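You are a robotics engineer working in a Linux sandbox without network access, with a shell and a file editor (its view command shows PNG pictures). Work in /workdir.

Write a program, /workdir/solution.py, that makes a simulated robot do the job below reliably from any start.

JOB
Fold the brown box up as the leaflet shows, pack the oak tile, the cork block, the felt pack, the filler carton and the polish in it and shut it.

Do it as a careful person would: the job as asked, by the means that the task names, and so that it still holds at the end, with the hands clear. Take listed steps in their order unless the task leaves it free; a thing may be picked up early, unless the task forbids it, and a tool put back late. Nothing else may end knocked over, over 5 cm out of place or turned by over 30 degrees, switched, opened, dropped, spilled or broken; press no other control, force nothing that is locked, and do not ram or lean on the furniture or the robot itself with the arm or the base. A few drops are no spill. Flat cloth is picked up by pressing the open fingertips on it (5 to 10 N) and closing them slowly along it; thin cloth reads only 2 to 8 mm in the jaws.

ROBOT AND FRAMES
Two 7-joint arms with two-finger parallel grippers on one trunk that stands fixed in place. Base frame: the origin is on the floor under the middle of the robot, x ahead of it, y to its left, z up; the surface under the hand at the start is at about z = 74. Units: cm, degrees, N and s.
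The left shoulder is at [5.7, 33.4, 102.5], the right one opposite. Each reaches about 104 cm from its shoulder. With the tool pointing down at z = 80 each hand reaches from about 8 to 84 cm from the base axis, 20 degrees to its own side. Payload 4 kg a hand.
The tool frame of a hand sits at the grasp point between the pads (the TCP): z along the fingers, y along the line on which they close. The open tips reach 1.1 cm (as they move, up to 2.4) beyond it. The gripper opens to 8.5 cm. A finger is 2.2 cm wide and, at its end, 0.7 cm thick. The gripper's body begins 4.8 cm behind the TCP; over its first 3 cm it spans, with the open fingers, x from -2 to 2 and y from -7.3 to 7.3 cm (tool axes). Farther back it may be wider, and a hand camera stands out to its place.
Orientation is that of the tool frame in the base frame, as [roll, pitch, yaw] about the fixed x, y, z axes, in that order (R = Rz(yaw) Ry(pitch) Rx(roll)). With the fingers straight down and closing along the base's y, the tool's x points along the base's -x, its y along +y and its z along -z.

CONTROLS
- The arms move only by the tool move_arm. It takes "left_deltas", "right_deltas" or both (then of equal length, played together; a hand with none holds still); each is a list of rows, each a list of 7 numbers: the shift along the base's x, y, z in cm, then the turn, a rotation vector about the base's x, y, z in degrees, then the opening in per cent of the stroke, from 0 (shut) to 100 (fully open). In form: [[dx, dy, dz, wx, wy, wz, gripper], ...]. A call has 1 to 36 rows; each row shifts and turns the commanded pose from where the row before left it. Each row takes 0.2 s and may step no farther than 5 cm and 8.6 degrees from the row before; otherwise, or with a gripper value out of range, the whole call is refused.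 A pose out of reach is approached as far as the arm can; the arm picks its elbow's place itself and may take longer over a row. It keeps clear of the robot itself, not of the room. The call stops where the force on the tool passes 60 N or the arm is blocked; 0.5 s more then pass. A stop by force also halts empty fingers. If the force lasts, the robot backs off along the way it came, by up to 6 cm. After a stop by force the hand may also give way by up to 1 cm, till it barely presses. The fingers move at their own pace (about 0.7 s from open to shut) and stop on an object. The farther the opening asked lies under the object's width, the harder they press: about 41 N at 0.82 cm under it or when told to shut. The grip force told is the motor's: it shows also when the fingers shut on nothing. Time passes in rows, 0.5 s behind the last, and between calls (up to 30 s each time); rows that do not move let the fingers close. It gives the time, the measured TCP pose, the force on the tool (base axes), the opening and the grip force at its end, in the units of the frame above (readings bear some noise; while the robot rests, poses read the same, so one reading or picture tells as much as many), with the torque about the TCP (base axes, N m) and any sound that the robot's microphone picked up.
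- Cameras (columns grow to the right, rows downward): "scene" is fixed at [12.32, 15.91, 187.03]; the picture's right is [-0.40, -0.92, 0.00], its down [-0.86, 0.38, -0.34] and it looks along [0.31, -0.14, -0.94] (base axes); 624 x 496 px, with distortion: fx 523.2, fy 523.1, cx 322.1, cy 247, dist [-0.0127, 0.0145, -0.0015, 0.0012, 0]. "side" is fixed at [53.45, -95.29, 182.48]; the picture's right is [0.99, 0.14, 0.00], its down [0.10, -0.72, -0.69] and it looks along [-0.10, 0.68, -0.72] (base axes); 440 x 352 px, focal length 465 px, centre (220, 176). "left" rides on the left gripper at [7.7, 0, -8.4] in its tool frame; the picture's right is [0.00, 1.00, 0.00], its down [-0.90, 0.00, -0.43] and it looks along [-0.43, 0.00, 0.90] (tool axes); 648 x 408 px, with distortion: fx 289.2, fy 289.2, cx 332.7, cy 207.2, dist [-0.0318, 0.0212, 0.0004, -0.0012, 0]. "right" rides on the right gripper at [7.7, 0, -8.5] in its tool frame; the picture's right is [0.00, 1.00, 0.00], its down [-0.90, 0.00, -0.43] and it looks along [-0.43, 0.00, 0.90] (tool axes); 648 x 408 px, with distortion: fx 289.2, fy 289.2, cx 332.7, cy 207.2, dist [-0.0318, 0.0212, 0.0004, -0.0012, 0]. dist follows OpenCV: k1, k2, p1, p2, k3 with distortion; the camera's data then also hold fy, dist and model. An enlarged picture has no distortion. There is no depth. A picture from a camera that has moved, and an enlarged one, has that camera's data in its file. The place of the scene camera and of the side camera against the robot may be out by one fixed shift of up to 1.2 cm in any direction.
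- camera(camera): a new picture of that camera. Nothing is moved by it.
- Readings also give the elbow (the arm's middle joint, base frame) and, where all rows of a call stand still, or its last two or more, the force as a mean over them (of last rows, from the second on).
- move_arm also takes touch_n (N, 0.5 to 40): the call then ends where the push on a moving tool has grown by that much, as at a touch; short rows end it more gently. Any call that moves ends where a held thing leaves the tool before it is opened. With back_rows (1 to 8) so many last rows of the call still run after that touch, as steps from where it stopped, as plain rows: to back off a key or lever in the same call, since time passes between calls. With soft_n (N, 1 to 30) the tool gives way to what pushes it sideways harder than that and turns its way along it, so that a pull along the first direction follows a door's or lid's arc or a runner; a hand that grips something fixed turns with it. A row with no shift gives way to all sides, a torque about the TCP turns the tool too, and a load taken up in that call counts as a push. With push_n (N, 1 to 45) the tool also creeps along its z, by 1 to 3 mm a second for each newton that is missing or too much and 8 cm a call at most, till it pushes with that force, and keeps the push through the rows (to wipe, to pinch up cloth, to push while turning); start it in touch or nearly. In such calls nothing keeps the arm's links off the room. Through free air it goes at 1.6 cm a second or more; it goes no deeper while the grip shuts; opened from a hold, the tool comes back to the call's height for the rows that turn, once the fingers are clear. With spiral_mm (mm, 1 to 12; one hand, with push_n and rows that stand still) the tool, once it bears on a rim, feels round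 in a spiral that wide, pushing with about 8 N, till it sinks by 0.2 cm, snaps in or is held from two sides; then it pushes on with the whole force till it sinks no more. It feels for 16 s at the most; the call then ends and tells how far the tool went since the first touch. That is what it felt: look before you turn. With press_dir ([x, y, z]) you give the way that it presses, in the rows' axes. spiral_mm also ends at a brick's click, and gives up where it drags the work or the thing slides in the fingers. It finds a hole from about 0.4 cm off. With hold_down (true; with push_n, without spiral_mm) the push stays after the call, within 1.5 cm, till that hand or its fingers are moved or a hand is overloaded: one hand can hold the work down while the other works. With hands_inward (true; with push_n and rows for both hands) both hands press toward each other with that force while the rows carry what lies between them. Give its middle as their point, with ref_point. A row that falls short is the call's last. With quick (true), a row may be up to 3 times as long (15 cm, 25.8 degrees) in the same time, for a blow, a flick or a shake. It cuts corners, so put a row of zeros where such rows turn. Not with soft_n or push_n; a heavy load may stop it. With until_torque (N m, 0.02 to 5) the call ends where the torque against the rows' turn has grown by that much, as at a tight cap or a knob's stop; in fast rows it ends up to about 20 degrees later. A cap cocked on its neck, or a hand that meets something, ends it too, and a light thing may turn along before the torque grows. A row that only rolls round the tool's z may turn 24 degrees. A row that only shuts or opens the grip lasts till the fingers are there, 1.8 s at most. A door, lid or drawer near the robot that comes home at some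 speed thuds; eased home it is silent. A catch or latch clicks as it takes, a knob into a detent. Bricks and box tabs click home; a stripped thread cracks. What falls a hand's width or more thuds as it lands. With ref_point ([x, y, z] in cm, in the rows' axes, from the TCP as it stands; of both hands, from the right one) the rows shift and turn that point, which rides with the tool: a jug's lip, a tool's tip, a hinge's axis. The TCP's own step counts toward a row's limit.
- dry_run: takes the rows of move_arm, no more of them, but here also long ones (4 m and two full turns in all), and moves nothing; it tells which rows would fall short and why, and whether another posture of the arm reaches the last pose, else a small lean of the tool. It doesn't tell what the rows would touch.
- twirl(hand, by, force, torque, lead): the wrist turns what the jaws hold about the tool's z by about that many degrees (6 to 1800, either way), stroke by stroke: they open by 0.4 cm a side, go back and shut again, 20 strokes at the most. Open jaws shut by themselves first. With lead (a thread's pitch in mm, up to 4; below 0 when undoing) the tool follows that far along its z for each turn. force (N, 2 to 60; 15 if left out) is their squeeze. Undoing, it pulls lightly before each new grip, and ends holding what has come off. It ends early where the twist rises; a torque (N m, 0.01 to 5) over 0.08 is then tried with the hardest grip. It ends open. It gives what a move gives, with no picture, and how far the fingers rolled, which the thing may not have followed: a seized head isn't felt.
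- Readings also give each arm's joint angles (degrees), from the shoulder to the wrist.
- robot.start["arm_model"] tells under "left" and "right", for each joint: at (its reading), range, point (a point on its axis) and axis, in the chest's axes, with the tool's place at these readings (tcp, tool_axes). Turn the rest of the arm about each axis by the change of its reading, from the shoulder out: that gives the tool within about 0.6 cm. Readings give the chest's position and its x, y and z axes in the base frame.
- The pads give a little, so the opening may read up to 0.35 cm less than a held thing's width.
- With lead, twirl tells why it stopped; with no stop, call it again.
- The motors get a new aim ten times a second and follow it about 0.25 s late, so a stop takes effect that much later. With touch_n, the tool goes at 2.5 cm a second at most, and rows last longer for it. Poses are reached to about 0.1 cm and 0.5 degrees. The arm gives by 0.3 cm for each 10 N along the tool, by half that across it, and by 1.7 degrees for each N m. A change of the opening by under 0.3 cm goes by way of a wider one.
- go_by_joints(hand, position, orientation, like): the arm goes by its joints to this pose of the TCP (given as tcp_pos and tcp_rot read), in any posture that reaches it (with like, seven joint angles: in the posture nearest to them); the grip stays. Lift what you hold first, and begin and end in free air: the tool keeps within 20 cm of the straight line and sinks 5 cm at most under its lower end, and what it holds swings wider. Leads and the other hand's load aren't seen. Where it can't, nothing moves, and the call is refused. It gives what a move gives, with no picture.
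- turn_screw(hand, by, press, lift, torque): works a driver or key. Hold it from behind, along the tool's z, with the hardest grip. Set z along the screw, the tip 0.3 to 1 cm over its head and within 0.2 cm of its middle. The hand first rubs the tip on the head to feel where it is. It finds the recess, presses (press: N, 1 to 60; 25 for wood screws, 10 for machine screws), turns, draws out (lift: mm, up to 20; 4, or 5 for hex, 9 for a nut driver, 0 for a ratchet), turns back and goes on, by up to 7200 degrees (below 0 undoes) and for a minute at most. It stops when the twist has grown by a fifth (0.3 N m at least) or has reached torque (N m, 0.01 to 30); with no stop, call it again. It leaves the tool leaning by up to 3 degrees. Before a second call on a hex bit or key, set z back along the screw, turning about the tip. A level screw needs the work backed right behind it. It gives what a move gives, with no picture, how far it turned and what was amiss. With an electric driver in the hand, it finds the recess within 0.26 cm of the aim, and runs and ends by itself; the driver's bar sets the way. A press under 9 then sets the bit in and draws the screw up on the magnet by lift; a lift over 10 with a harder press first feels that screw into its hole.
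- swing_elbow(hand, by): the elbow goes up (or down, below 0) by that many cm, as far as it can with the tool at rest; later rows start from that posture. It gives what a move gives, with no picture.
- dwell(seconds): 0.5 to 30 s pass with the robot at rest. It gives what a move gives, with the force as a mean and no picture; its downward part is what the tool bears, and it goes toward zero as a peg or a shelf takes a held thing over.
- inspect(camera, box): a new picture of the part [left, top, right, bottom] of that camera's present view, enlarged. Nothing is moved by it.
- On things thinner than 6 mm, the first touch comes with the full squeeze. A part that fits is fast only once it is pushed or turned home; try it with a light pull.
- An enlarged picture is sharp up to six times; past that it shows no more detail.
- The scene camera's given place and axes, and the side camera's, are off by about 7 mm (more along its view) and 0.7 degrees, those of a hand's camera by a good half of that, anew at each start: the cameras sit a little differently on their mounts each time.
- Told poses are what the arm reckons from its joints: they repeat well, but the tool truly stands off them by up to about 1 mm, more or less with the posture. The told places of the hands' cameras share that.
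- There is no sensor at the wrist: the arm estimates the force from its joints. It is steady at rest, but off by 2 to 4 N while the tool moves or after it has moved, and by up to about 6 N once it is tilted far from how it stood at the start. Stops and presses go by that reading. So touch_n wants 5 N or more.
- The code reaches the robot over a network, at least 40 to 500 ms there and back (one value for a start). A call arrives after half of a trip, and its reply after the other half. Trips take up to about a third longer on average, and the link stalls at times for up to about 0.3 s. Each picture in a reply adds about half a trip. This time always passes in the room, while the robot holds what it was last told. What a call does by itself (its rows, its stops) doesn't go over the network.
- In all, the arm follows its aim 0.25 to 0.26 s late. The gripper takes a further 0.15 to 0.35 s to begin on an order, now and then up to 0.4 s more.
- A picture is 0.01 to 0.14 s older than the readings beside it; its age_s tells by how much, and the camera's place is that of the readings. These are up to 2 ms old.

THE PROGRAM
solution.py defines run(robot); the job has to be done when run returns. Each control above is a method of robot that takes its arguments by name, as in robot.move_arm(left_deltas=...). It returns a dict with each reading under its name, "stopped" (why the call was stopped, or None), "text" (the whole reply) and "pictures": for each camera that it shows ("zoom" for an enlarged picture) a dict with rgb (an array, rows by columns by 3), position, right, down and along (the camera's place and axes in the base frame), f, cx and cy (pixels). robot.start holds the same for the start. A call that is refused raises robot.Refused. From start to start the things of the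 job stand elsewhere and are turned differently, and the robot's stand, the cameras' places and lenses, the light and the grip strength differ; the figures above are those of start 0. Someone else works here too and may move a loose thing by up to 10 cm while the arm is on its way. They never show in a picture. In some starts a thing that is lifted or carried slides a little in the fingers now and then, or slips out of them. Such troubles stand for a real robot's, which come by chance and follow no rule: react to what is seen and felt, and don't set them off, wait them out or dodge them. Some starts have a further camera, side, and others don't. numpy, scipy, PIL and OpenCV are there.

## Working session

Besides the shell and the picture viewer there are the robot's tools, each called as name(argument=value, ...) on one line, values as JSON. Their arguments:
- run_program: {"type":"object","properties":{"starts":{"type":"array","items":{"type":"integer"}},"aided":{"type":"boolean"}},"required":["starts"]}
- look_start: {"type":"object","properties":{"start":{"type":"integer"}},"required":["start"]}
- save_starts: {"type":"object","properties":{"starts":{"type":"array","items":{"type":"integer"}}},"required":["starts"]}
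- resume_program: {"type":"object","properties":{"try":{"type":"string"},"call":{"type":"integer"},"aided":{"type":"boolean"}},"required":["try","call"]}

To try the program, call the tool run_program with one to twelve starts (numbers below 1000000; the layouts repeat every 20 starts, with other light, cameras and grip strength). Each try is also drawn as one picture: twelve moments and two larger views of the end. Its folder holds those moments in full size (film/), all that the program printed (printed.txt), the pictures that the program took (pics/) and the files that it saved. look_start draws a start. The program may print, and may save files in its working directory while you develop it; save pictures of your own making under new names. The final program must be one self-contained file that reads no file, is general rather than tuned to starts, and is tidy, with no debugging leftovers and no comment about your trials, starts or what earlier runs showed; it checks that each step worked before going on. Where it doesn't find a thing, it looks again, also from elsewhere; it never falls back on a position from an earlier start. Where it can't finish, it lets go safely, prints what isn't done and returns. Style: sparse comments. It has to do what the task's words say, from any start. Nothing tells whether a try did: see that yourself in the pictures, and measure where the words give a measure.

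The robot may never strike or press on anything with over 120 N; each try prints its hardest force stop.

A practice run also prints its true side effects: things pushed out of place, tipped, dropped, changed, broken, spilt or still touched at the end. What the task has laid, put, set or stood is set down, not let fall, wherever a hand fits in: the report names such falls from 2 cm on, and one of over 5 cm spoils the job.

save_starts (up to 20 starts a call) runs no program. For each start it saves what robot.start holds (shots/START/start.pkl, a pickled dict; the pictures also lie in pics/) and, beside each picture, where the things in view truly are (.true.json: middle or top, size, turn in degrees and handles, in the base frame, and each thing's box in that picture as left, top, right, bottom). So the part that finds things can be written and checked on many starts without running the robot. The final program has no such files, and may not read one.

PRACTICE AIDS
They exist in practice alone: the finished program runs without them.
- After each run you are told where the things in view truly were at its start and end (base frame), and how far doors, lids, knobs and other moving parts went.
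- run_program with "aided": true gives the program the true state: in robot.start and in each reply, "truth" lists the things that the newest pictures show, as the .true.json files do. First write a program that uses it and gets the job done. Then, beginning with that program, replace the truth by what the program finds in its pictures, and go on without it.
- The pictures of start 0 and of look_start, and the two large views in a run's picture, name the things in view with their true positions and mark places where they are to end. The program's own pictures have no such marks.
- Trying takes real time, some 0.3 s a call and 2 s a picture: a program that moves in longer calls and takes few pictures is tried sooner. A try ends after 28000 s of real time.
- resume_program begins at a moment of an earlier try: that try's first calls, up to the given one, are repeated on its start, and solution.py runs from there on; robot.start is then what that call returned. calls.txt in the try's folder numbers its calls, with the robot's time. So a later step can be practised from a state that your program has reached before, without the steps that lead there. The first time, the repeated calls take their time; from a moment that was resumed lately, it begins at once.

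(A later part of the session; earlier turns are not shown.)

```bash
cd /workdir && ls && wc -l geo.py vis.py rig.py plan.py job.py dev.py && cat geo.py vis.py
```

```text
dev.py
extra.py
fake.py
fall.sh
fitk.py
fks.py
geo.py
job.py
last.py
lifts.py
looks.pkl
looks.py
mk.py
mont.py
my
pics
plan.py
rep.py
rig.py
runs
saved.pkl
shots
solution.py
start0
util.py
vis.py
  184 geo.py
  218 vis.py
  232 rig.py
  261 plan.py
  471 job.py
  117 dev.py
 1483 total
from collections import namedtuple
from contextlib import suppress
from functools import cached_property, partial
from itertools import product

import cv2
import numpy as np
from scipy.optimize import least_squares
from scipy.spatial import cKDTree
from scipy.spatial.transform import Rotation as Rot

HANDS = ('left', 'right')
OTHER = {'left': 'right', 'right': 'left'}
OUTWARD = {'left': 1.0, 'right': -1.0}
TABLE = 74.0

# The box's frame lies on the table under the middle of its floor: U leads away from the robot, V toward the lid.
U, V, UP = np.eye(3)
SIDES = {-1: 'near', 1: 'far'}
CARD = 0.3
SIDE_U, WING_U = 10.15, 9.7
EAR_V, WALL_V, LID_V, FLAP_V, INNER_EDGE = 10.32, 10.66, 15.55, 35.85, 20.9
WALL, LID, WING, FLAP = 4.9, 20.3, 4.1, 3.95


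class Trouble(Exception):
    pass


class Slip(Trouble):
    pass


def turn(vec):
    return Rot.from_rotvec(np.asarray(vec, float), degrees=True).as_matrix()


def rotvec(R):
    return Rot.from_matrix(R).as_rotvec(degrees=True)


def unit(v):
    return np.asarray(v, float) / (np.linalg.norm(v, axis=-1, keepdims=True) + 1e-12)


def dot(a, b):
    return (a * b).sum(-1)


def excess(value, limit):
    return np.maximum(0, value - limit)


def at_height(point, z):
    return np.append(point[:2], z)


def rotvec_between(a, b):
    axis = np.cross(a, b)
    size = np.linalg.norm(axis)
    return axis * np.degrees(np.arctan2(size, a @ b)) / max(size, 1e-12)


def cos(deg):
    return np.cos(np.radians(deg))


def sin(deg):
    return np.sin(np.radians(deg))


def heading(deg):
    return np.array([cos(deg), sin(deg), 0.0])


def bearing(v):
    return np.degrees(np.arctan2(v[1], v[0]))


def wrap(deg, period=360):
    return (deg + period / 2) % period - period / 2


def grid(*axes):
    return np.stack(np.meshgrid(*axes, indexing='ij'), -1).reshape(-1, len(axes)).astype(float)


def placed(points, pose):
    """Points of a thing in the base frame, at a pose (x, y, yaw) on the table or at an array of poses."""
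    x, y, yaw = np.moveaxis(np.asarray(pose, float), -1, 0)[..., None]
    u, v, z = np.asarray(points, float).T
    c, s = cos(yaw), sin(yaw)
    return np.stack([x + c * u - s * v, y + s * u + c * v, TABLE + z + 0 * x], -1)


def differ(pose, other, shift=1.0, angle=3.0):
    return bool(np.any(np.abs(pose - other) > [shift, shift, angle]))


def mirrored(*half):
    return list(half) + [(-u, v) for u, v in half[::-1]]


# Each panel: its parent, the way outward from its crease, the crease's place along that way, and its flat outline.
PANELS = {
    'floor': (None, V, 0.0, mirrored((SIDE_U, -WALL_V), (SIDE_U, WALL_V))),
    'front wall': ('floor', -V, WALL_V, mirrored((10.3, -WALL_V), (10.3, -15.54))),
    'wall top': ('front wall', -V, 15.54, mirrored((10.3, -15.54), (10.3, -16.24))),
    'inner wall': ('wall top', -V, 16.24, mirrored((9.9, -16.24), (9.57, -INNER_EDGE), (7.3, -INNER_EDGE), (7.1, -21.2),
                                                   (4.2, -21.2), (4.0, -INNER_EDGE))),
    'back wall': ('floor', V, WALL_V, mirrored((SIDE_U, WALL_V), (SIDE_U, LID_V))),
    'lid': ('back wall', V, LID_V, mirrored((WING_U, LID_V), (WING_U, FLAP_V))),
    'flap': ('lid', V, FLAP_V, mirrored((9.2, FLAP_V), (8.05, FLAP_V + FLAP))),
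    **{f'{name} {part}': (parent, out, crease, [(side * u, v) for u, v in outline])
       for side, name in SIDES.items() for part, parent, out, crease, outline in (
           ('side', 'floor', side * U, SIDE_U, [(SIDE_U, -EAR_V), (15.07, -EAR_V), (15.07, EAR_V), (SIDE_U, EAR_V)]),
           ('front ear', name + ' side', -V, EAR_V, [(10.55, -EAR_V), (14.9, -EAR_V), (14.9, -14.25), (13.9, -16.3),
                                                     (10.55, -16.3)]),
           ('back ear', name + ' side', V, EAR_V, [(10.55, EAR_V), (14.9, EAR_V), (14.9, 13.9), (13.9, 15.9),
                                                   (10.55, 15.9)]),
           ('wing', 'lid', side * U, WING_U, [(WING_U, 16.2), (10.7, 16.3), (12.0, 17.5), (13.0, 19.0), (13.8, 20.6),
                                              (13.8, 33.45), (WING_U, 35.1)]))},
}
LOCKED = {'front wall': 90, 'wall top': 95, 'inner wall': 85,
          **{f'{name} {part}': 90 for name in SIDES.values() for part in ('side', 'front ear')}}


def rim(outline, spacing=0.8):
    """Points along an outline, and the way outward at each."""
    corners = np.array([(u, v, 0.0) for u, v in outline])
    ahead = np.roll(corners, -1, 0)
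    sense = np.sign(np.cross(corners, ahead)[:, 2].sum())
    points, normals = [], []
    for a, b in zip(corners, ahead):
        count = round(np.linalg.norm(b - a) / spacing)
        points += [a + (b - a) * (k + 0.5) / count for k in range(count)]
        normals += [sense * np.cross(unit(b - a), UP)] * count
    return np.array(points), np.array(normals)


def field(outline, spacing=2.5):
    """Points along an outline and spread over what it encloses."""
    low, high = np.min(outline, 0), np.max(outline, 0)
    inner = grid(*[np.arange(a + 1.5, b - 1, spacing) for a, b in zip(low, high)], [0])
    return np.vstack([rim(outline, 1.2)[0], inner])


RIMS = {name: rim(panel[3]) for name, panel in PANELS.items()}
FIELDS = {name: field(panel[3]) for name, panel in PANELS.items()}
SLABS = {name: np.array([(u, v, z) for u, v in [*panel[3], *RIMS[name][0][:, :2]] for z in (-CARD / 2, CARD / 2)])
         for name, panel in PANELS.items()}


def frames(bends):
    """The turn and the shift that take each panel's middle plane from the flat blank to its folded place."""
    found = {None: (np.eye(3), CARD / 2 * UP)}
    for name, (parent, out, crease, _) in PANELS.items():
        R, t = found[parent]
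        bent = R @ turn(bends[name] * np.cross(out, UP))
        found[name] = bent, t + crease * (R - bent) @ out
    del found[None]
    return found


def folded(parts, bends):
    return [parts[name] @ R.T + t for name, (R, t) in frames(bends).items()]


# The things to pack, in their order: length, width and height, and a place in the box (u, v, heading of the length).
SIZES = {'oak tile': (7.5, 4.4, 1.8), 'cork block': (6.3, 4.1, 1.9), 'felt pack': (5.4, 5.4, 1.8),
         'filler carton': (8.0, 3.0, 1.7), 'polish': (5.3, 5.3, 1.9)}
SLOTS = {'oak tile': (-4.4, 4.1, 0), 'cork block': (0.0, -3.4, 90), 'felt pack': (-5.55, -3.2, 0),
         'filler carton': (4.2, 4.5, 0), 'polish': (5.55, -3.2, 0)}
ROUND = 'polish'
LEAFLET = grid(np.linspace(0, 1, 14) ** 1.5, np.linspace(-1, 1, 44)) @ [[15.7, 0, 25.5], [0, 21.5, 0]]


def top_rim(name, size, outset=0.0):
    """Points round a thing's top face, that far outside its edge."""
    if name == ROUND:
        ring = np.array([heading(a) for a in range(0, 360, 15)])
    else:
        ring = np.array([turn(a * UP) @ [1, s, 0] for a in (0, 90, 180, 270) for s in np.linspace(-0.85, 0.85, 6)])
    return ring * (np.array(size) / 2 + outset) + size[2] * UP


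# Tints run between two ends, as print or shade mixes in. The cork block's underside is dark red.
TINTS = [('oak tile', (-0.02, 0.11, 0.2), (0.0, 0.08, -0.05)),
         ('cork block', (0.09, -0.15, 0.05), (0.11, -0.18, -0.2)),
         ('cork block', (0.37, 0.07, -0.6), (0.38, 0.05, -0.9)),
         ('felt pack', (-0.58, -0.04, -0.25), (-0.28, 0.11, 0.22)),
         ('filler carton', (0.65, 0.09, -0.65), (0.2, 0.15, 0.0)),
         ('polish', (-0.11, 0.14, 0.45), (-0.07, 0.03, 0.1)),
         ('card', (0.0, 0.0, 0.1), (0.03, -0.05, -1.2)),
         ('table', (-0.36, 0.14, -0.1), (-0.34, 0.08, -1.2)),
         ('metal', (-0.15, 0.24, 0.3), (-0.15, 0.24, -0.15)),
         ('grey', (-0.15, 0.23, -0.35), (-0.15, 0.2, -2.0))]
TO_TINT, BLACK = np.float32([[1, 0, 0], [-1, -1, 1], [0, 1, 0]]), 4
TINT_SPREAD = np.array([0.04, 0.035, 0.2], np.float32)
TABLE_TINT = np.array([-0.35, 0.13, -0.2])
CAMERA_LEEWAY = np.array([0.7, 0.7, 1.5, 0.7, 0.7, 0.7])


class View:
    """A picture. Its tint is log(R/G), log(B/G) and log G, each less that of the card."""

    def __init__(self, camera, picture, offsets):
        self.camera, self.offsets = camera, offsets
        self.position = np.array(picture['position'], float)
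        self.axes = np.array([picture[key] for key in ('right', 'down', 'along')], float).T
        self.focal = np.array([picture['f'], picture.get('fy') or picture['f']])
        self.centre = np.array([picture['cx'], picture['cy']])
        self.lens = np.zeros(5) if picture.get('dist') is None else picture['dist']
        tint = np.log(cv2.GaussianBlur(np.asarray(picture['rgb'], np.float32), (0, 0), 0.7) + BLACK) @ TO_TINT
        some = tint[::4, ::4][tint[::4, ::4, 2] > 4.2]
        green, warm = -some[:, 0] - some[:, 1], some[:, 0] - some[:, 1]
        table, card = some[(green > 0.17) & (warm < 0.03)] - TABLE_TINT, some[warm > 0.14]
        sample = table if len(table) > min(800, len(card)) else card
        self.card_tint = np.median(sample if len(sample) else tint.reshape(-1, 3), 0).astype(np.float32)
        self.tint = tint - self.card_tint
        red, blue, light = cv2.split(self.tint)
        self.table = ((red < -0.25) & (light > -1.2)).astype(np.float32)
        self.card = ((red > -0.08) & (red < 0.3) & (blue < 0.06) & (light > -1.5)).astype(np.float32)
        self.white = ((np.abs(red + 0.12) < 0.07) & (blue > 0.1) & (light > -0.15)).astype(np.float32)

    @cached_property
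    def likeness(self):
        """For each of TINTS, how much each pixel looks like it rather than like the others, from 0 to 1."""
        nearness = {}
        for name, *ends in TINTS:
            clipped = np.minimum((ends + self.card_tint) @ np.linalg.inv(TO_TINT), np.log(255 + BLACK)) @ TO_TINT
            a, b = np.float32(clipped - self.card_tint) / TINT_SPREAD
            off = self.tint / TINT_SPREAD - a
            off -= np.clip(off @ (b - a) / max((b - a) @ (b - a), 0.01), 0, 1)[..., None] * (b - a)
            nearness[name] = nearness.get(name, 0) + np.exp(-2 * np.linalg.norm(off, axis=2))
        total = sum(nearness.values()) + np.float32(0.001)
        return {name: np.minimum(1, 1.4 * near / total) for name, near in nearness.items()}

    def project(self, points, offset=None):
        offset = self.offsets[self.camera] if offset is None else offset
        seen = ((points - self.position) @ self.axes - offset[:3]) @ turn(offset[3:])
        x, y = np.moveaxis(np.clip(seen[..., :2] / np.maximum(seen[..., 2:], 0.5), -3, 3), -1, 0)
        k1, k2, p1, p2, k3 = self.lens
        r2 = np.minimum(x * x + y * y, 2.2)
        scale = 1 + r2 * (k1 + r2 * (k2 + r2 * k3))
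        bent = [x * scale + 2 * p1 * x * y + p2 * (r2 + 2 * x * x), y * scale + 2 * p2 * x * y + p1 * (r2 + 2 * y * y)]
        return np.stack(bent, -1) * self.focal + self.centre

    def read(self, image, points):
        return pick(image, self.project(points))

    def trust(self, pose):
        steepness = unit(self.position - at_height(pose, TABLE))[2]
        return np.interp(steepness, [0.3, 0.6, 0.9], [0.5, 0.85, 1]) * (1.15 if self.camera in HANDS else 0.9)

    def cover(self, bodies):
        """The pixels that convex bodies cover, each given by points on it."""
        mask = np.zeros(self.card.shape, np.uint8)
        for points in bodies:
            seen = (points - self.position) @ self.axes
            points = points[np.abs(seen[:, :2]).max(1) < 3 * seen[:, 2]]
            if len(points) > 2:
                cv2.fillConvexPoly(mask, cv2.convexHull(np.int32(8 * self.project(points))), 1, shift=3)
        return mask.astype(np.float32)

    def silhouette(self, pose, bends):
        return self.cover(placed(points, pose) for points in folded(SLABS, bends))

    def edges(self, pose, bends, span):
        """Finds where card gives way to table within span cm of the box's outline.

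        Gives the flat points, the pixels found for them, the normals in the picture and a weight (0 where none was found).
        """
        flat, points, tangents, normals = {}, [], [], []
        for name, (R, t) in frames(bends).items():
            p, n = RIMS[name]
            spin = turn(pose[2] * UP) @ R
            sight = (self.position - placed(p @ R.T + t, pose)) @ spin
            flat[name] = p - CARD / 2 * np.sign(sight[:, 2:] * (sight * n).sum(1, keepdims=True)) * UP
            points.append(placed(flat[name] @ R.T + t, pose))
            tangents.append(np.cross(n, UP) @ spin.T)
            normals.append(n @ spin.T)
        points = np.vstack(points)
        pixels = self.project(points)
        normal = (self.project(points + 0.1 * np.vstack(tangents)) - pixels)[:, ::-1] * [1, -1]
        normal *= np.sign((normal * (self.project(points + 0.1 * np.vstack(normals)) - pixels)).sum(1, keepdims=True))
        normal /= np.linalg.norm(normal, axis=1, keepdims=True) + 1e-9
        scale = self.focal[0] / np.maximum((points - self.position) @ self.axes[:, 2], 8)
        steps = np.arange(-30, 31)
        across = pixels[:, None] + steps[:, None] * normal[:, None]
        red = pick(self.tint[..., 0] + 0.17, across) - 0.17
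        card, table = pick(self.card, across) > 0.9, pick(self.table, across) > 0.9
        near = np.abs(steps[3:-3]) <= 1 + span * scale[:, None]
        fall = (red[:, 2:-4] - red[:, 4:-2]) * card[:, :-6] * table[:, 6:] * near
        best = fall.argmax(1)
        window = np.take_along_axis(red, best[:, None] + np.arange(7), 1)
        share = np.clip((window - window[:, -1:]) / np.maximum(window[:, :1] - window[:, -1:], 0.1), 0, 1)
        covered = pick(self.silhouette(pose, bends), pixels[:, None] + [[2], [4]] * normal[:, None]).max(1)
        found = (fall.max(1) > 0.06) & (covered < 0.5)
        return flat, pixels + (steps[best] - 0.8 + share.sum(1))[:, None] * normal, normal, found / (0.4 + 0.05 * scale)


def pick(image, pixels):
    flat = np.ascontiguousarray(pixels, np.float32).reshape(-1, pixels.shape[-2], 2)
    parts = [cv2.remap(image, flat[k:k + 30000], None, cv2.INTER_LINEAR) for k in range(0, len(flat), 30000)]
    return np.concatenate(parts).reshape(pixels.shape[:-1] + image.shape[2:])


def search(score, pose, span, step, finest=0.1):
    """The pose with the highest score within span of a pose, on ever finer grids."""
    span, step = np.array(span, float), np.array(step, float)
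    while True:
        poses = pose + grid(*[np.arange(-round(a / b), round(a / b) + 1) * b for a, b in zip(span, step)])
        scores = np.concatenate([score(poses[k:k + 2000]) for k in range(0, len(poses), 2000)])
        pose = poses[scores.argmax()]
        if step[0] <= finest:
            return pose, scores.max()
        span, step = step, step / 3


def locate_box(views, pose, bends, span):
    """A coarse pose: the one at which the panels cover most card and least table."""
    points = np.vstack(folded({name: p - 0.5 * n for name, (p, n) in RIMS.items()}, bends))[::4]
    images = [view.card - 2 * view.table for view in views]
    return search(lambda poses: sum(view.read(image, placed(points, poses)).mean(1) for view, image in zip(views, images)),
                  pose, span, (2.5, 2.5, 7.5), 0.3)[0]


def locate_bend(views, pose, bends, name):
    """A panel's coarse bend: the one, near to that expected, at which the box covers most card and least table."""
    middle = placed(folded(SLABS, bends)[list(PANELS).index(name)], pose).mean(0)
    weights = [(np.linalg.norm(middle - view.position) / view.focal[0]) ** 2 * (1 if view.camera in HANDS else 0.4)
               for view in views]
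    images = [(view.card - view.table) * np.float32(weight) for view, weight in zip(views, weights)]

    def area(bend):
        return sum((view.silhouette(pose, {**bends, name: bend}) * image).sum() for view, image in zip(views, images))
    least = -60.0 if name.endswith(' ear') else 0.0
    return max(np.arange(least, 115, 6), key=lambda bend: area(bend) - min(0.3 * abs(bend - bends[name]), 3))


def fit_box(views, pose, bends, fast=(), calibrate=False):
    """Fits the outline, and if asked the cameras' offsets. Gives the pose, the bends and the number of edge points."""
    slack, bends = [name for name, bend in bends.items() if bend and name not in fast], dict(bends)
    offsets = views[0].offsets
    cameras = sorted({view.camera for view in views}) if calibrate else []
    prior = np.concatenate([pose, [bends[name] for name in slack], np.zeros(6 * len(cameras))])
    leeway = np.concatenate([[1, 1, 2], [4] * len(slack)] + [CAMERA_LEEWAY * (0.55 if c in HANDS else 1) for c in cameras])

    def unpack(x):
        bends.update(zip(slack, x[3:]))
        offsets.update(zip(cameras, x[3 + len(slack):].reshape(-1, 6).copy()))
        return x[:3]

    def misses(x):
        pose = unpack(x)
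        where = frames(bends)
        parts = []
        for view, (flat, pixels, normal, weight) in zip(views, found):
            used = weight > 0
            points = np.vstack([flat[name] @ R.T + t for name, (R, t) in where.items()])[used]
            miss = dot(view.project(placed(points, pose)) - pixels[used], normal[used]) * weight[used]
            parts.append(0.4 * miss / (1 + miss ** 2) ** 0.3)
        return np.concatenate(parts + [(x - prior) / leeway])
    x = np.concatenate([prior[:3 + len(slack)]] + [offsets[c] for c in cameras])
    for span in (2.5, 1.2, 0.5, 0.25):
        found = [view.edges(unpack(x), bends, span) for view in views]
        result = least_squares(misses, x, x_scale=leeway, max_nfev=8)
        x = result.x
    return unpack(x), bends, sum(np.count_nonzero(edge[3]) for edge in found)


def locate_leaflet(views, box_pose):
    """The leaflet's pose: white paper above its foot, bare table before the foot and beside it."""
    paper = LEAFLET[::5] * [0.94, 0.96, 0.94] + [0.3, 0, 0.5]
    foot, before = grid([0.4], np.linspace(-20.5, 20.5, 40), [0.65]), grid([-0.6], np.linspace(-21, 21, 40), [0])
    beside = grid(np.linspace(0, 0.4, 8), [-1, 1]) @ [[15.7, 0, 25.5], [0, 22.5, 0]]

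    def score(poses):
        return sum(weight * view.read(view.white, placed(points, poses)).mean(1) for view in views
                   for weight, points in ((1, paper), (1, foot), (-1, before), (-0.5, beside)))
    return search(score, np.append(placed([[24, 0, 0]], box_pose)[0, :2], box_pose[2]), (12, 21, 30), (1, 3, 3), 0.2)[0]


def locate_thing(view, own, name, size, pose, span, level):
    """The pose, at that level and within span cm of a pose, at which a thing fits its own pixels, and a score up to 1."""
    inner = np.vstack([top_rim(name, size, inset) for inset in (-0.15, -0.45, -1.0)])
    outer = np.vstack([top_rim(name, size, outset) for outset in (0.15, 0.45)])
    around = top_rim(name, size, 1.2)
    ground = view.likeness['table'] + view.likeness['card']

    def score(poses, every=1):
        def read(image, points, down=0.0):
            return view.read(image, placed(points + (level - down) * UP, poses))
        spill = np.minimum(*[read(own, outer[::every], down) for down in (0, size[2])]).mean(1)
        hollow = read(view.likeness['table'], inner[-len(around)::every], size[2]).mean(1)
        free = np.maximum(*[read(ground, around[::every], down) for down in (0, size[2])]).mean(1)
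        return (read(own, inner[::every]).mean(1) - spill - hollow) * np.minimum(1, 1.6 * free)
    turns = name != ROUND
    pose = search(lambda poses: score(poses, 5), pose, (span, span, 90 * turns), (1.2, 1.2, 30), 1.2)[0]
    pose = search(lambda poses: score(poses, 2), pose, (2.4, 2.4, 90 * turns), (0.6, 0.6, 10), 0.6)[0]
    return search(score, pose, (0.6, 0.6, 9 * turns), (0.2, 0.2, 3), 0.05)
```

```bash
cd /workdir && cat plan.py
```

```text
Thing = namedtuple('Thing', 'pose size level')
Option = namedtuple('Option', 'cost poses detail', defaults=[None])
Route = namedtuple('Route', 'cost way swivels spheres touchy')
Choice = namedtuple('Choice', 'cost hand poses detail swivel spheres room')


class Bench(Rig):
    """Keeps track of what is on the table, and finds ways for the arms among it."""

    def __init__(self, robot):
        super().__init__(robot)
        self.offsets = {camera: np.zeros(6) for camera in robot.start['pictures']}
        self.views = [View(camera, picture, self.offsets) for camera, picture in robot.start['pictures'].items()]
        self.bends = dict.fromkeys(PANELS, 0.0)
        self.fast = set()
        self.things = {}
        self.in_sight, self.astray, self.never_seen = set(), set(), set(SIZES)
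        self.leaflet = None
        self.chosen, self.failed = (), []

    def take_views(self):
        self.views = [View(camera, self.call('camera', camera=camera)['pictures'][camera], self.offsets)
                      for camera in self.offsets]

    def find_box(self, span=(12.5, 12.5, 37.5)):
        """Tells whether the box is in the pictures."""
        guess = locate_box(self.views, self.pose, self.bends, span)
        guesses = [self.pose] + [guess] * differ(guess, self.pose, 1.2)
        fits = [fit_box(self.views, guess, self.bends, self.fast) for guess in guesses]
        pose, bends, count = max(fits, key=lambda fit: fit[2])
        if count > 50:
            self.pose, self.bends = pose, bends
        return count > 50

    def own_pixels(self, view, name):
        """The pixels that look like a thing, off the leaflet and the upright panels. A fallen tin may show its bare base."""
        own = view.likeness[name] + view.likeness['metal'] * (name == ROUND and name in self.astray)
        panels = [placed(SLABS[name] @ R.T + t, self.pose)
                  for name, (R, t) in frames(self.bends).items() if abs(R[2, 2]) < 0.7]
        return np.minimum(own, 1 - view.cover([placed(LEAFLET[LEAFLET[:, 2] > 2], self.leaflet)] + panels))

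    def find_thing(self, name, span=13):
        """Finds a thing anew. One that has gone astray may stand on its side, or lie on the lid or on another thing."""
        pose, size, _ = self.things.get(name, (self.pose, SIZES[name], 0))
        lies, best = [(size, 0.0)], 0.67 if span > 13 or name in self.astray else 0.55
        if name in self.astray:
            length, width, height = size = SIZES[name]
            lies = [(size, 0.0), (size, 2.1)] + [((length, height, width), 0.0)] * (length > width)
        self.in_sight.discard(name)
        for view, (size, level) in product(self.views, lies):
            own = self.own_pixels(view, name)
            found, score = locate_thing(view, own, name, size, pose, span, level)
            u, v, _ = self.to_box(found)
            on_card = abs(u) < SIDE_U and -WALL_V < v < FLAP_V
            if on_card and not level:
                level = CARD
                found, score = locate_thing(view, own, name, size, found, 0, level)
            score = score * view.trust(found) * (on_card or not level) - 0.03 * (level + size[2] - SIZES[name][2])
            if score > best:
                found[2] = pose[2] + wrap(found[2] - pose[2], 90 if size[0] == size[1] else 180)
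                best, self.things[name] = score, Thing(found, size, level)
                self.in_sight.add(name)
                self.never_seen.discard(name)

    def look(self, expected=()):
        """Finds the box, the bends that were worked on and the things anew. Tells whether anything has moved."""
        pose, things = self.pose, dict(self.things)
        self.take_views()
        for _ in range(2 if expected else 1):
            self.bends.update(expected)
            for name in expected:
                self.bends[name] = locate_bend(self.views, self.pose, self.bends, name)
            if not self.find_box() and not self.find_box((35, 35, 60)):
                raise Trouble('the box is not to be seen')
        for name in things:
            self.find_thing(name)
        for name in sorted(self.never_seen):
            self.find_thing(name, 70)
        return differ(self.pose, pose) or len(self.things) > len(things) or any(
            differ(new.pose, old.pose, 1.7, np.inf) or new[1:] != old[1:]
            for new, old in zip(self.things.values(), things.values()))

    def survey(self):
        """Looks at the blank with the hands turned two ways, which also tells how the cameras sit on their mounts."""
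        before = None
        for cam in (90, 0, 90, 0, None):
            if self.find_box((22.5, 35, 45)):
                self.leaflet = locate_leaflet(self.views, self.pose)
                place = fit_box([view for view in self.views if view.camera == 'scene'], self.pose, self.bends)[0]
                if before and not differ(place, before[0], 0.6, 1):
                    self.pose = fit_box(before[1] + self.views, self.pose, self.bends, calibrate=True)[0]
                    break
                before = place, self.views
            if cam is None:
                raise Trouble('the box blank is not to be found')
            self.go_to_lookouts(cam)
            self.take_views()
        self.leaflet = locate_leaflet(before[1] + self.views, self.pose)
        for views in (before[1], self.views):
            self.views = views
            for name in SIZES:
                self.find_thing(name, 70)

    def seek(self, name):
        self.astray.add(name)
        for cam, spread in ((90, 0), (90, 22), (0, 12), (-90, 8)):
            self.go_to_lookouts(cam, spread)
            self.look({'back wall': 30})
            self.find_thing(name, 70)
            if name in self.in_sight:
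                return
        raise Trouble('it is not to be seen')

    def obstacles(self, box=True, but=None):
        """Points in the base frame on the leaflet, the things and, if asked, the box's raised panels."""
        parts = [np.zeros((1, 3))]
        if self.leaflet is not None:
            parts.append(placed(LEAFLET - 0.5 * U, self.leaflet))
        for name, (pose, size, level) in self.things.items():
            if name != but:
                top = np.vstack([top_rim(name, size, inset) for inset in (0, -1, -2)])
                parts.append(placed(np.vstack([top, top - UP]) + level * UP, pose))
        if box:
            ground = ('back wall', 'lid') if but in self.astray else ()
            points = np.vstack([part for name, part in zip(PANELS, folded(FIELDS, self.bends)) if name not in ground])
            parts.append(placed(points[points[:, 2] > 1], self.pose))
        return np.vstack(parts)

    def rank(self, hand, options, obstacles):
        """Weighs each option with each place of the elbow, and sorts them."""
        tips, attitudes, openings = (np.array([[pose[k] for pose in option.poses] for option in options]) for k in range(3))
        tree, choices = cKDTree(obstacles), []
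        for swivel, dislike in SWIVELS.items():
            joints, strain, spheres = self.posture(hand, tips, attitudes, openings, swivel)
            room = (tree.query(spheres[..., :3], distance_upper_bound=8)[0] - spheres[..., 3]).min(-1)
            roll = np.abs(joints[:, 0, 6] - self.reading(hand, 'joint angles')[6])
            wound = np.ptp(joints, axis=1).max(-1) > 300
            costs = (strain + 40 * excess(0.8, room)).max(1) + dislike + 0.03 * roll + 100 * wound
            for tip, A, _ in (choice.poses[0] for choice in self.failed if choice.hand == hand):
                costs += 6 * (np.abs(tips[:, 0] - tip).max(1) < 1) + 6 * (np.abs(attitudes[:, 0] - A).max((1, 2)) < 0.1)
            choices += [Choice(option.cost + cost, hand, option.poses, option.detail, swivel, shape.reshape(-1, 4), least)
                        for option, cost, shape, least in zip(options, costs, spheres, room.min(1))]
        return sorted(choices, key=lambda choice: choice.cost)

    def plan(self, works, helps, obstacles=None):
        """Picks one hand's option from works, and the other's from helps(hand, detail), so that they go together."""
        obstacles = self.obstacles(box=False) if obstacles is None else obstacles
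        least, best, helpers = np.inf, None, {}
        for hand, options in works.items():
            for work in self.rank(hand, options, obstacles)[:30]:
                if work.cost > least:
                    break
                key = hand, str(work.detail)
                if key not in helpers:
                    helpers[key] = self.rank(OTHER[hand], helps(OTHER[hand], work.detail), self.obstacles())
                for helper in helpers[key]:
                    if work.cost + helper.cost > least:
                        break
                    room = gap(work.spheres, helper.spheres)
                    cost = work.cost + helper.cost + 15 * excess(3, room) + excess(7, room)
                    if cost < least:
                        least, best = cost, (work, helper)
        return best

    @staticmethod
    def lookouts(hand, cam=90, spread=0):
        """Places over the hand's own end of the box."""
        out = OUTWARD[hand]
        return [Option(0.3 * (abs(u) + v), [(np.array([u, 6 + out * (16 + spread + v), 18.0]), attitude(-out * cam), 0)])
                for u in (6, 0, -6, -12) for v in (0, 8, 16)]

    def route(self, hand, goal, roll, count, bulge, obstacles):
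        """A way that bulges aside and clears the obstacles. It is touchy if a straying elbow would straighten the wrist."""
        share = np.linspace(0, 1, count)[:, None]
        p, A = self.aimed(hand), self.att(hand)
        tips = p + share * (goal.tip - p) + np.sqrt(sin(180 * share).clip(0)) * bulge
        attitudes = turn(share * rotvec_between(A[:, 2], goal.attitude[:, 2])) @ A @ turn(share * roll * UP)
        swivels = np.linspace(self.swivel(hand), goal.swivel, count)
        widest = max(goal.opening, self.opening[hand])
        spheres = self.posture(hand, tips, attitudes, widest, swivels)[2][:, :len(HAND_SHAPE) - 3, None]
        near = np.linalg.norm(spheres[..., :2] - obstacles[:, :2], axis=-1) < spheres[..., 3] + 4
        need = tips[:, 2] + (near * (obstacles[:, 2] + 2 + spheres[..., 3] - spheres[..., 2])).max((1, 2))
        raised = np.where(need > tips[:, 2], need, 0)
        tips[:, 2] = np.max([need, np.append(raised[1:], 0), np.append(0, raised[:-1])], 0)
        _, strain, spheres = self.posture(hand, tips, attitudes, goal.opening, swivels)
        cost = strain.max() + 0.3 * np.linalg.norm(bulge) + 0.3 * tips[:, 2].max()
        bend = min(self.posture(hand, tips, attitudes, 0, swivels + stray)[0][:, 5].min() for stray in (-30, -15, 15, 30))
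        way = [(tip, A, goal.opening) for tip, A in zip(tips, attitudes)] + [goal.tip]
        return Route(cost, way, swivels, spheres[1:-1], bend < 18)

    def travel(self, goals):
        rolls, count = {}, 4
        for hand, goal in goals.items():
            A = self.att(hand)
            tilt = rotvec_between(A[:, 2], goal.attitude[:, 2])
            roll = bearing(goal.attitude[:, 0] @ turn(tilt) @ A)
            wanted = OUTWARD[hand] * (self.posture(hand, *goal)[0][6] - self.reading(hand, 'joint angles')[6])
            rolls[hand] = roll + 360 * round((wanted - roll) / 360)
            rows = max(np.linalg.norm([*tilt, rolls[hand]]) / 8.2, np.linalg.norm(goal.tip - self.aimed(hand)) / 3.5)
            count = max(count, int(rows) + 2)
        obstacles = self.obstacles()
        routes = [[self.route(hand, goals[hand], rolls[hand], count, np.array([u, OUTWARD[hand] * v, 0]), obstacles)
                   for u, v in ((0, 0), (0, 8), (-8, 0), (8, 0), (-8, 10), (0, 18))] for hand in HANDS]
        pairs = list(product(*routes))
        left, right = pairs[np.argmin([a.cost + b.cost + 10 * excess(4, gap(a.spheres, b.spheres)) for a, b in pairs])]
        stride = 5 if left.touchy or right.touchy else count + 1
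        for end in range(stride, count + 1 + stride, stride):
            self.move({'left': left.way[end - stride:end], 'right': right.way[end - stride:end]}, step=4.8)
            for hand, route in zip(HANDS, (left, right)):
                self.set_elbow(hand, route.swivels[min(end, count - 1)])
                self.settle(hand)

    def reach(self, goals):
        """Takes both hands to their goals through free air."""
        self.rise()
        for hand in HANDS:
            self.settle(hand)
            joints = self.reading(hand, 'joint angles')
            if joints[5] < 0 or (joints[1] < 0 and abs(joints[0]) > 45):
                self.rise([hand], 24)
                self.unwind(hand)
        self.travel(goals)

    def settle(self, hand):
        """In free air, takes the hand's measured pose for its aim if the two have come apart."""
        (p, R), (q, S) = self.aim[hand], self.measured(hand)
        if np.linalg.norm(p - q) > 0.5 or np.linalg.norm(rotvec(R @ S.T)) > 2:
            self.aim[hand] = q, S

    def go_to(self, choices):
        self.chosen = choices
        self.reach({choice.hand: Goal(*choice.poses[0], choice.swivel) for choice in choices})

    def go_to_lookouts(self, *how):
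        self.go_to(self.plan({'left': self.lookouts('left', *how)}, lambda hand, _: self.lookouts(hand, *how)))

    def take_places(self, plan):
        """Goes to the first poses of what plan() picks and looks; plans anew if something was moved meanwhile."""
        for _ in range(4):
            choices = plan()
            self.go_to(choices)
            if not self.look():
                return choices
        raise Trouble('things keep moving')

    def let_go(self):
        """Sets down or frees whatever the hands hold, and lifts them off the work, the one that holds it down last."""
        for hand in sorted(HANDS, key=lambda hand: -self.tip(hand)[2] - 5 * self.reading(hand, 'width')):
            try:
                if self.grips(hand):
                    width = self.reading(hand, 'width')
                    if width > 1.4:
                        with suppress(Trouble):
                            self.move({hand: [at_height(self.tip(hand), -1)]}, step=0.5, touch_n=8)
                    self.move({hand: [(self.tip(hand), None, width + 1.2)]}, rest=4)
                self.move({hand: [self.tip(hand), self.tip(hand) - 3 * self.att(hand)[:, 2]]})
                self.rise([hand])
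            except Trouble as trouble:
                print(f'The {hand} hand did not get clear: {trouble}')
```

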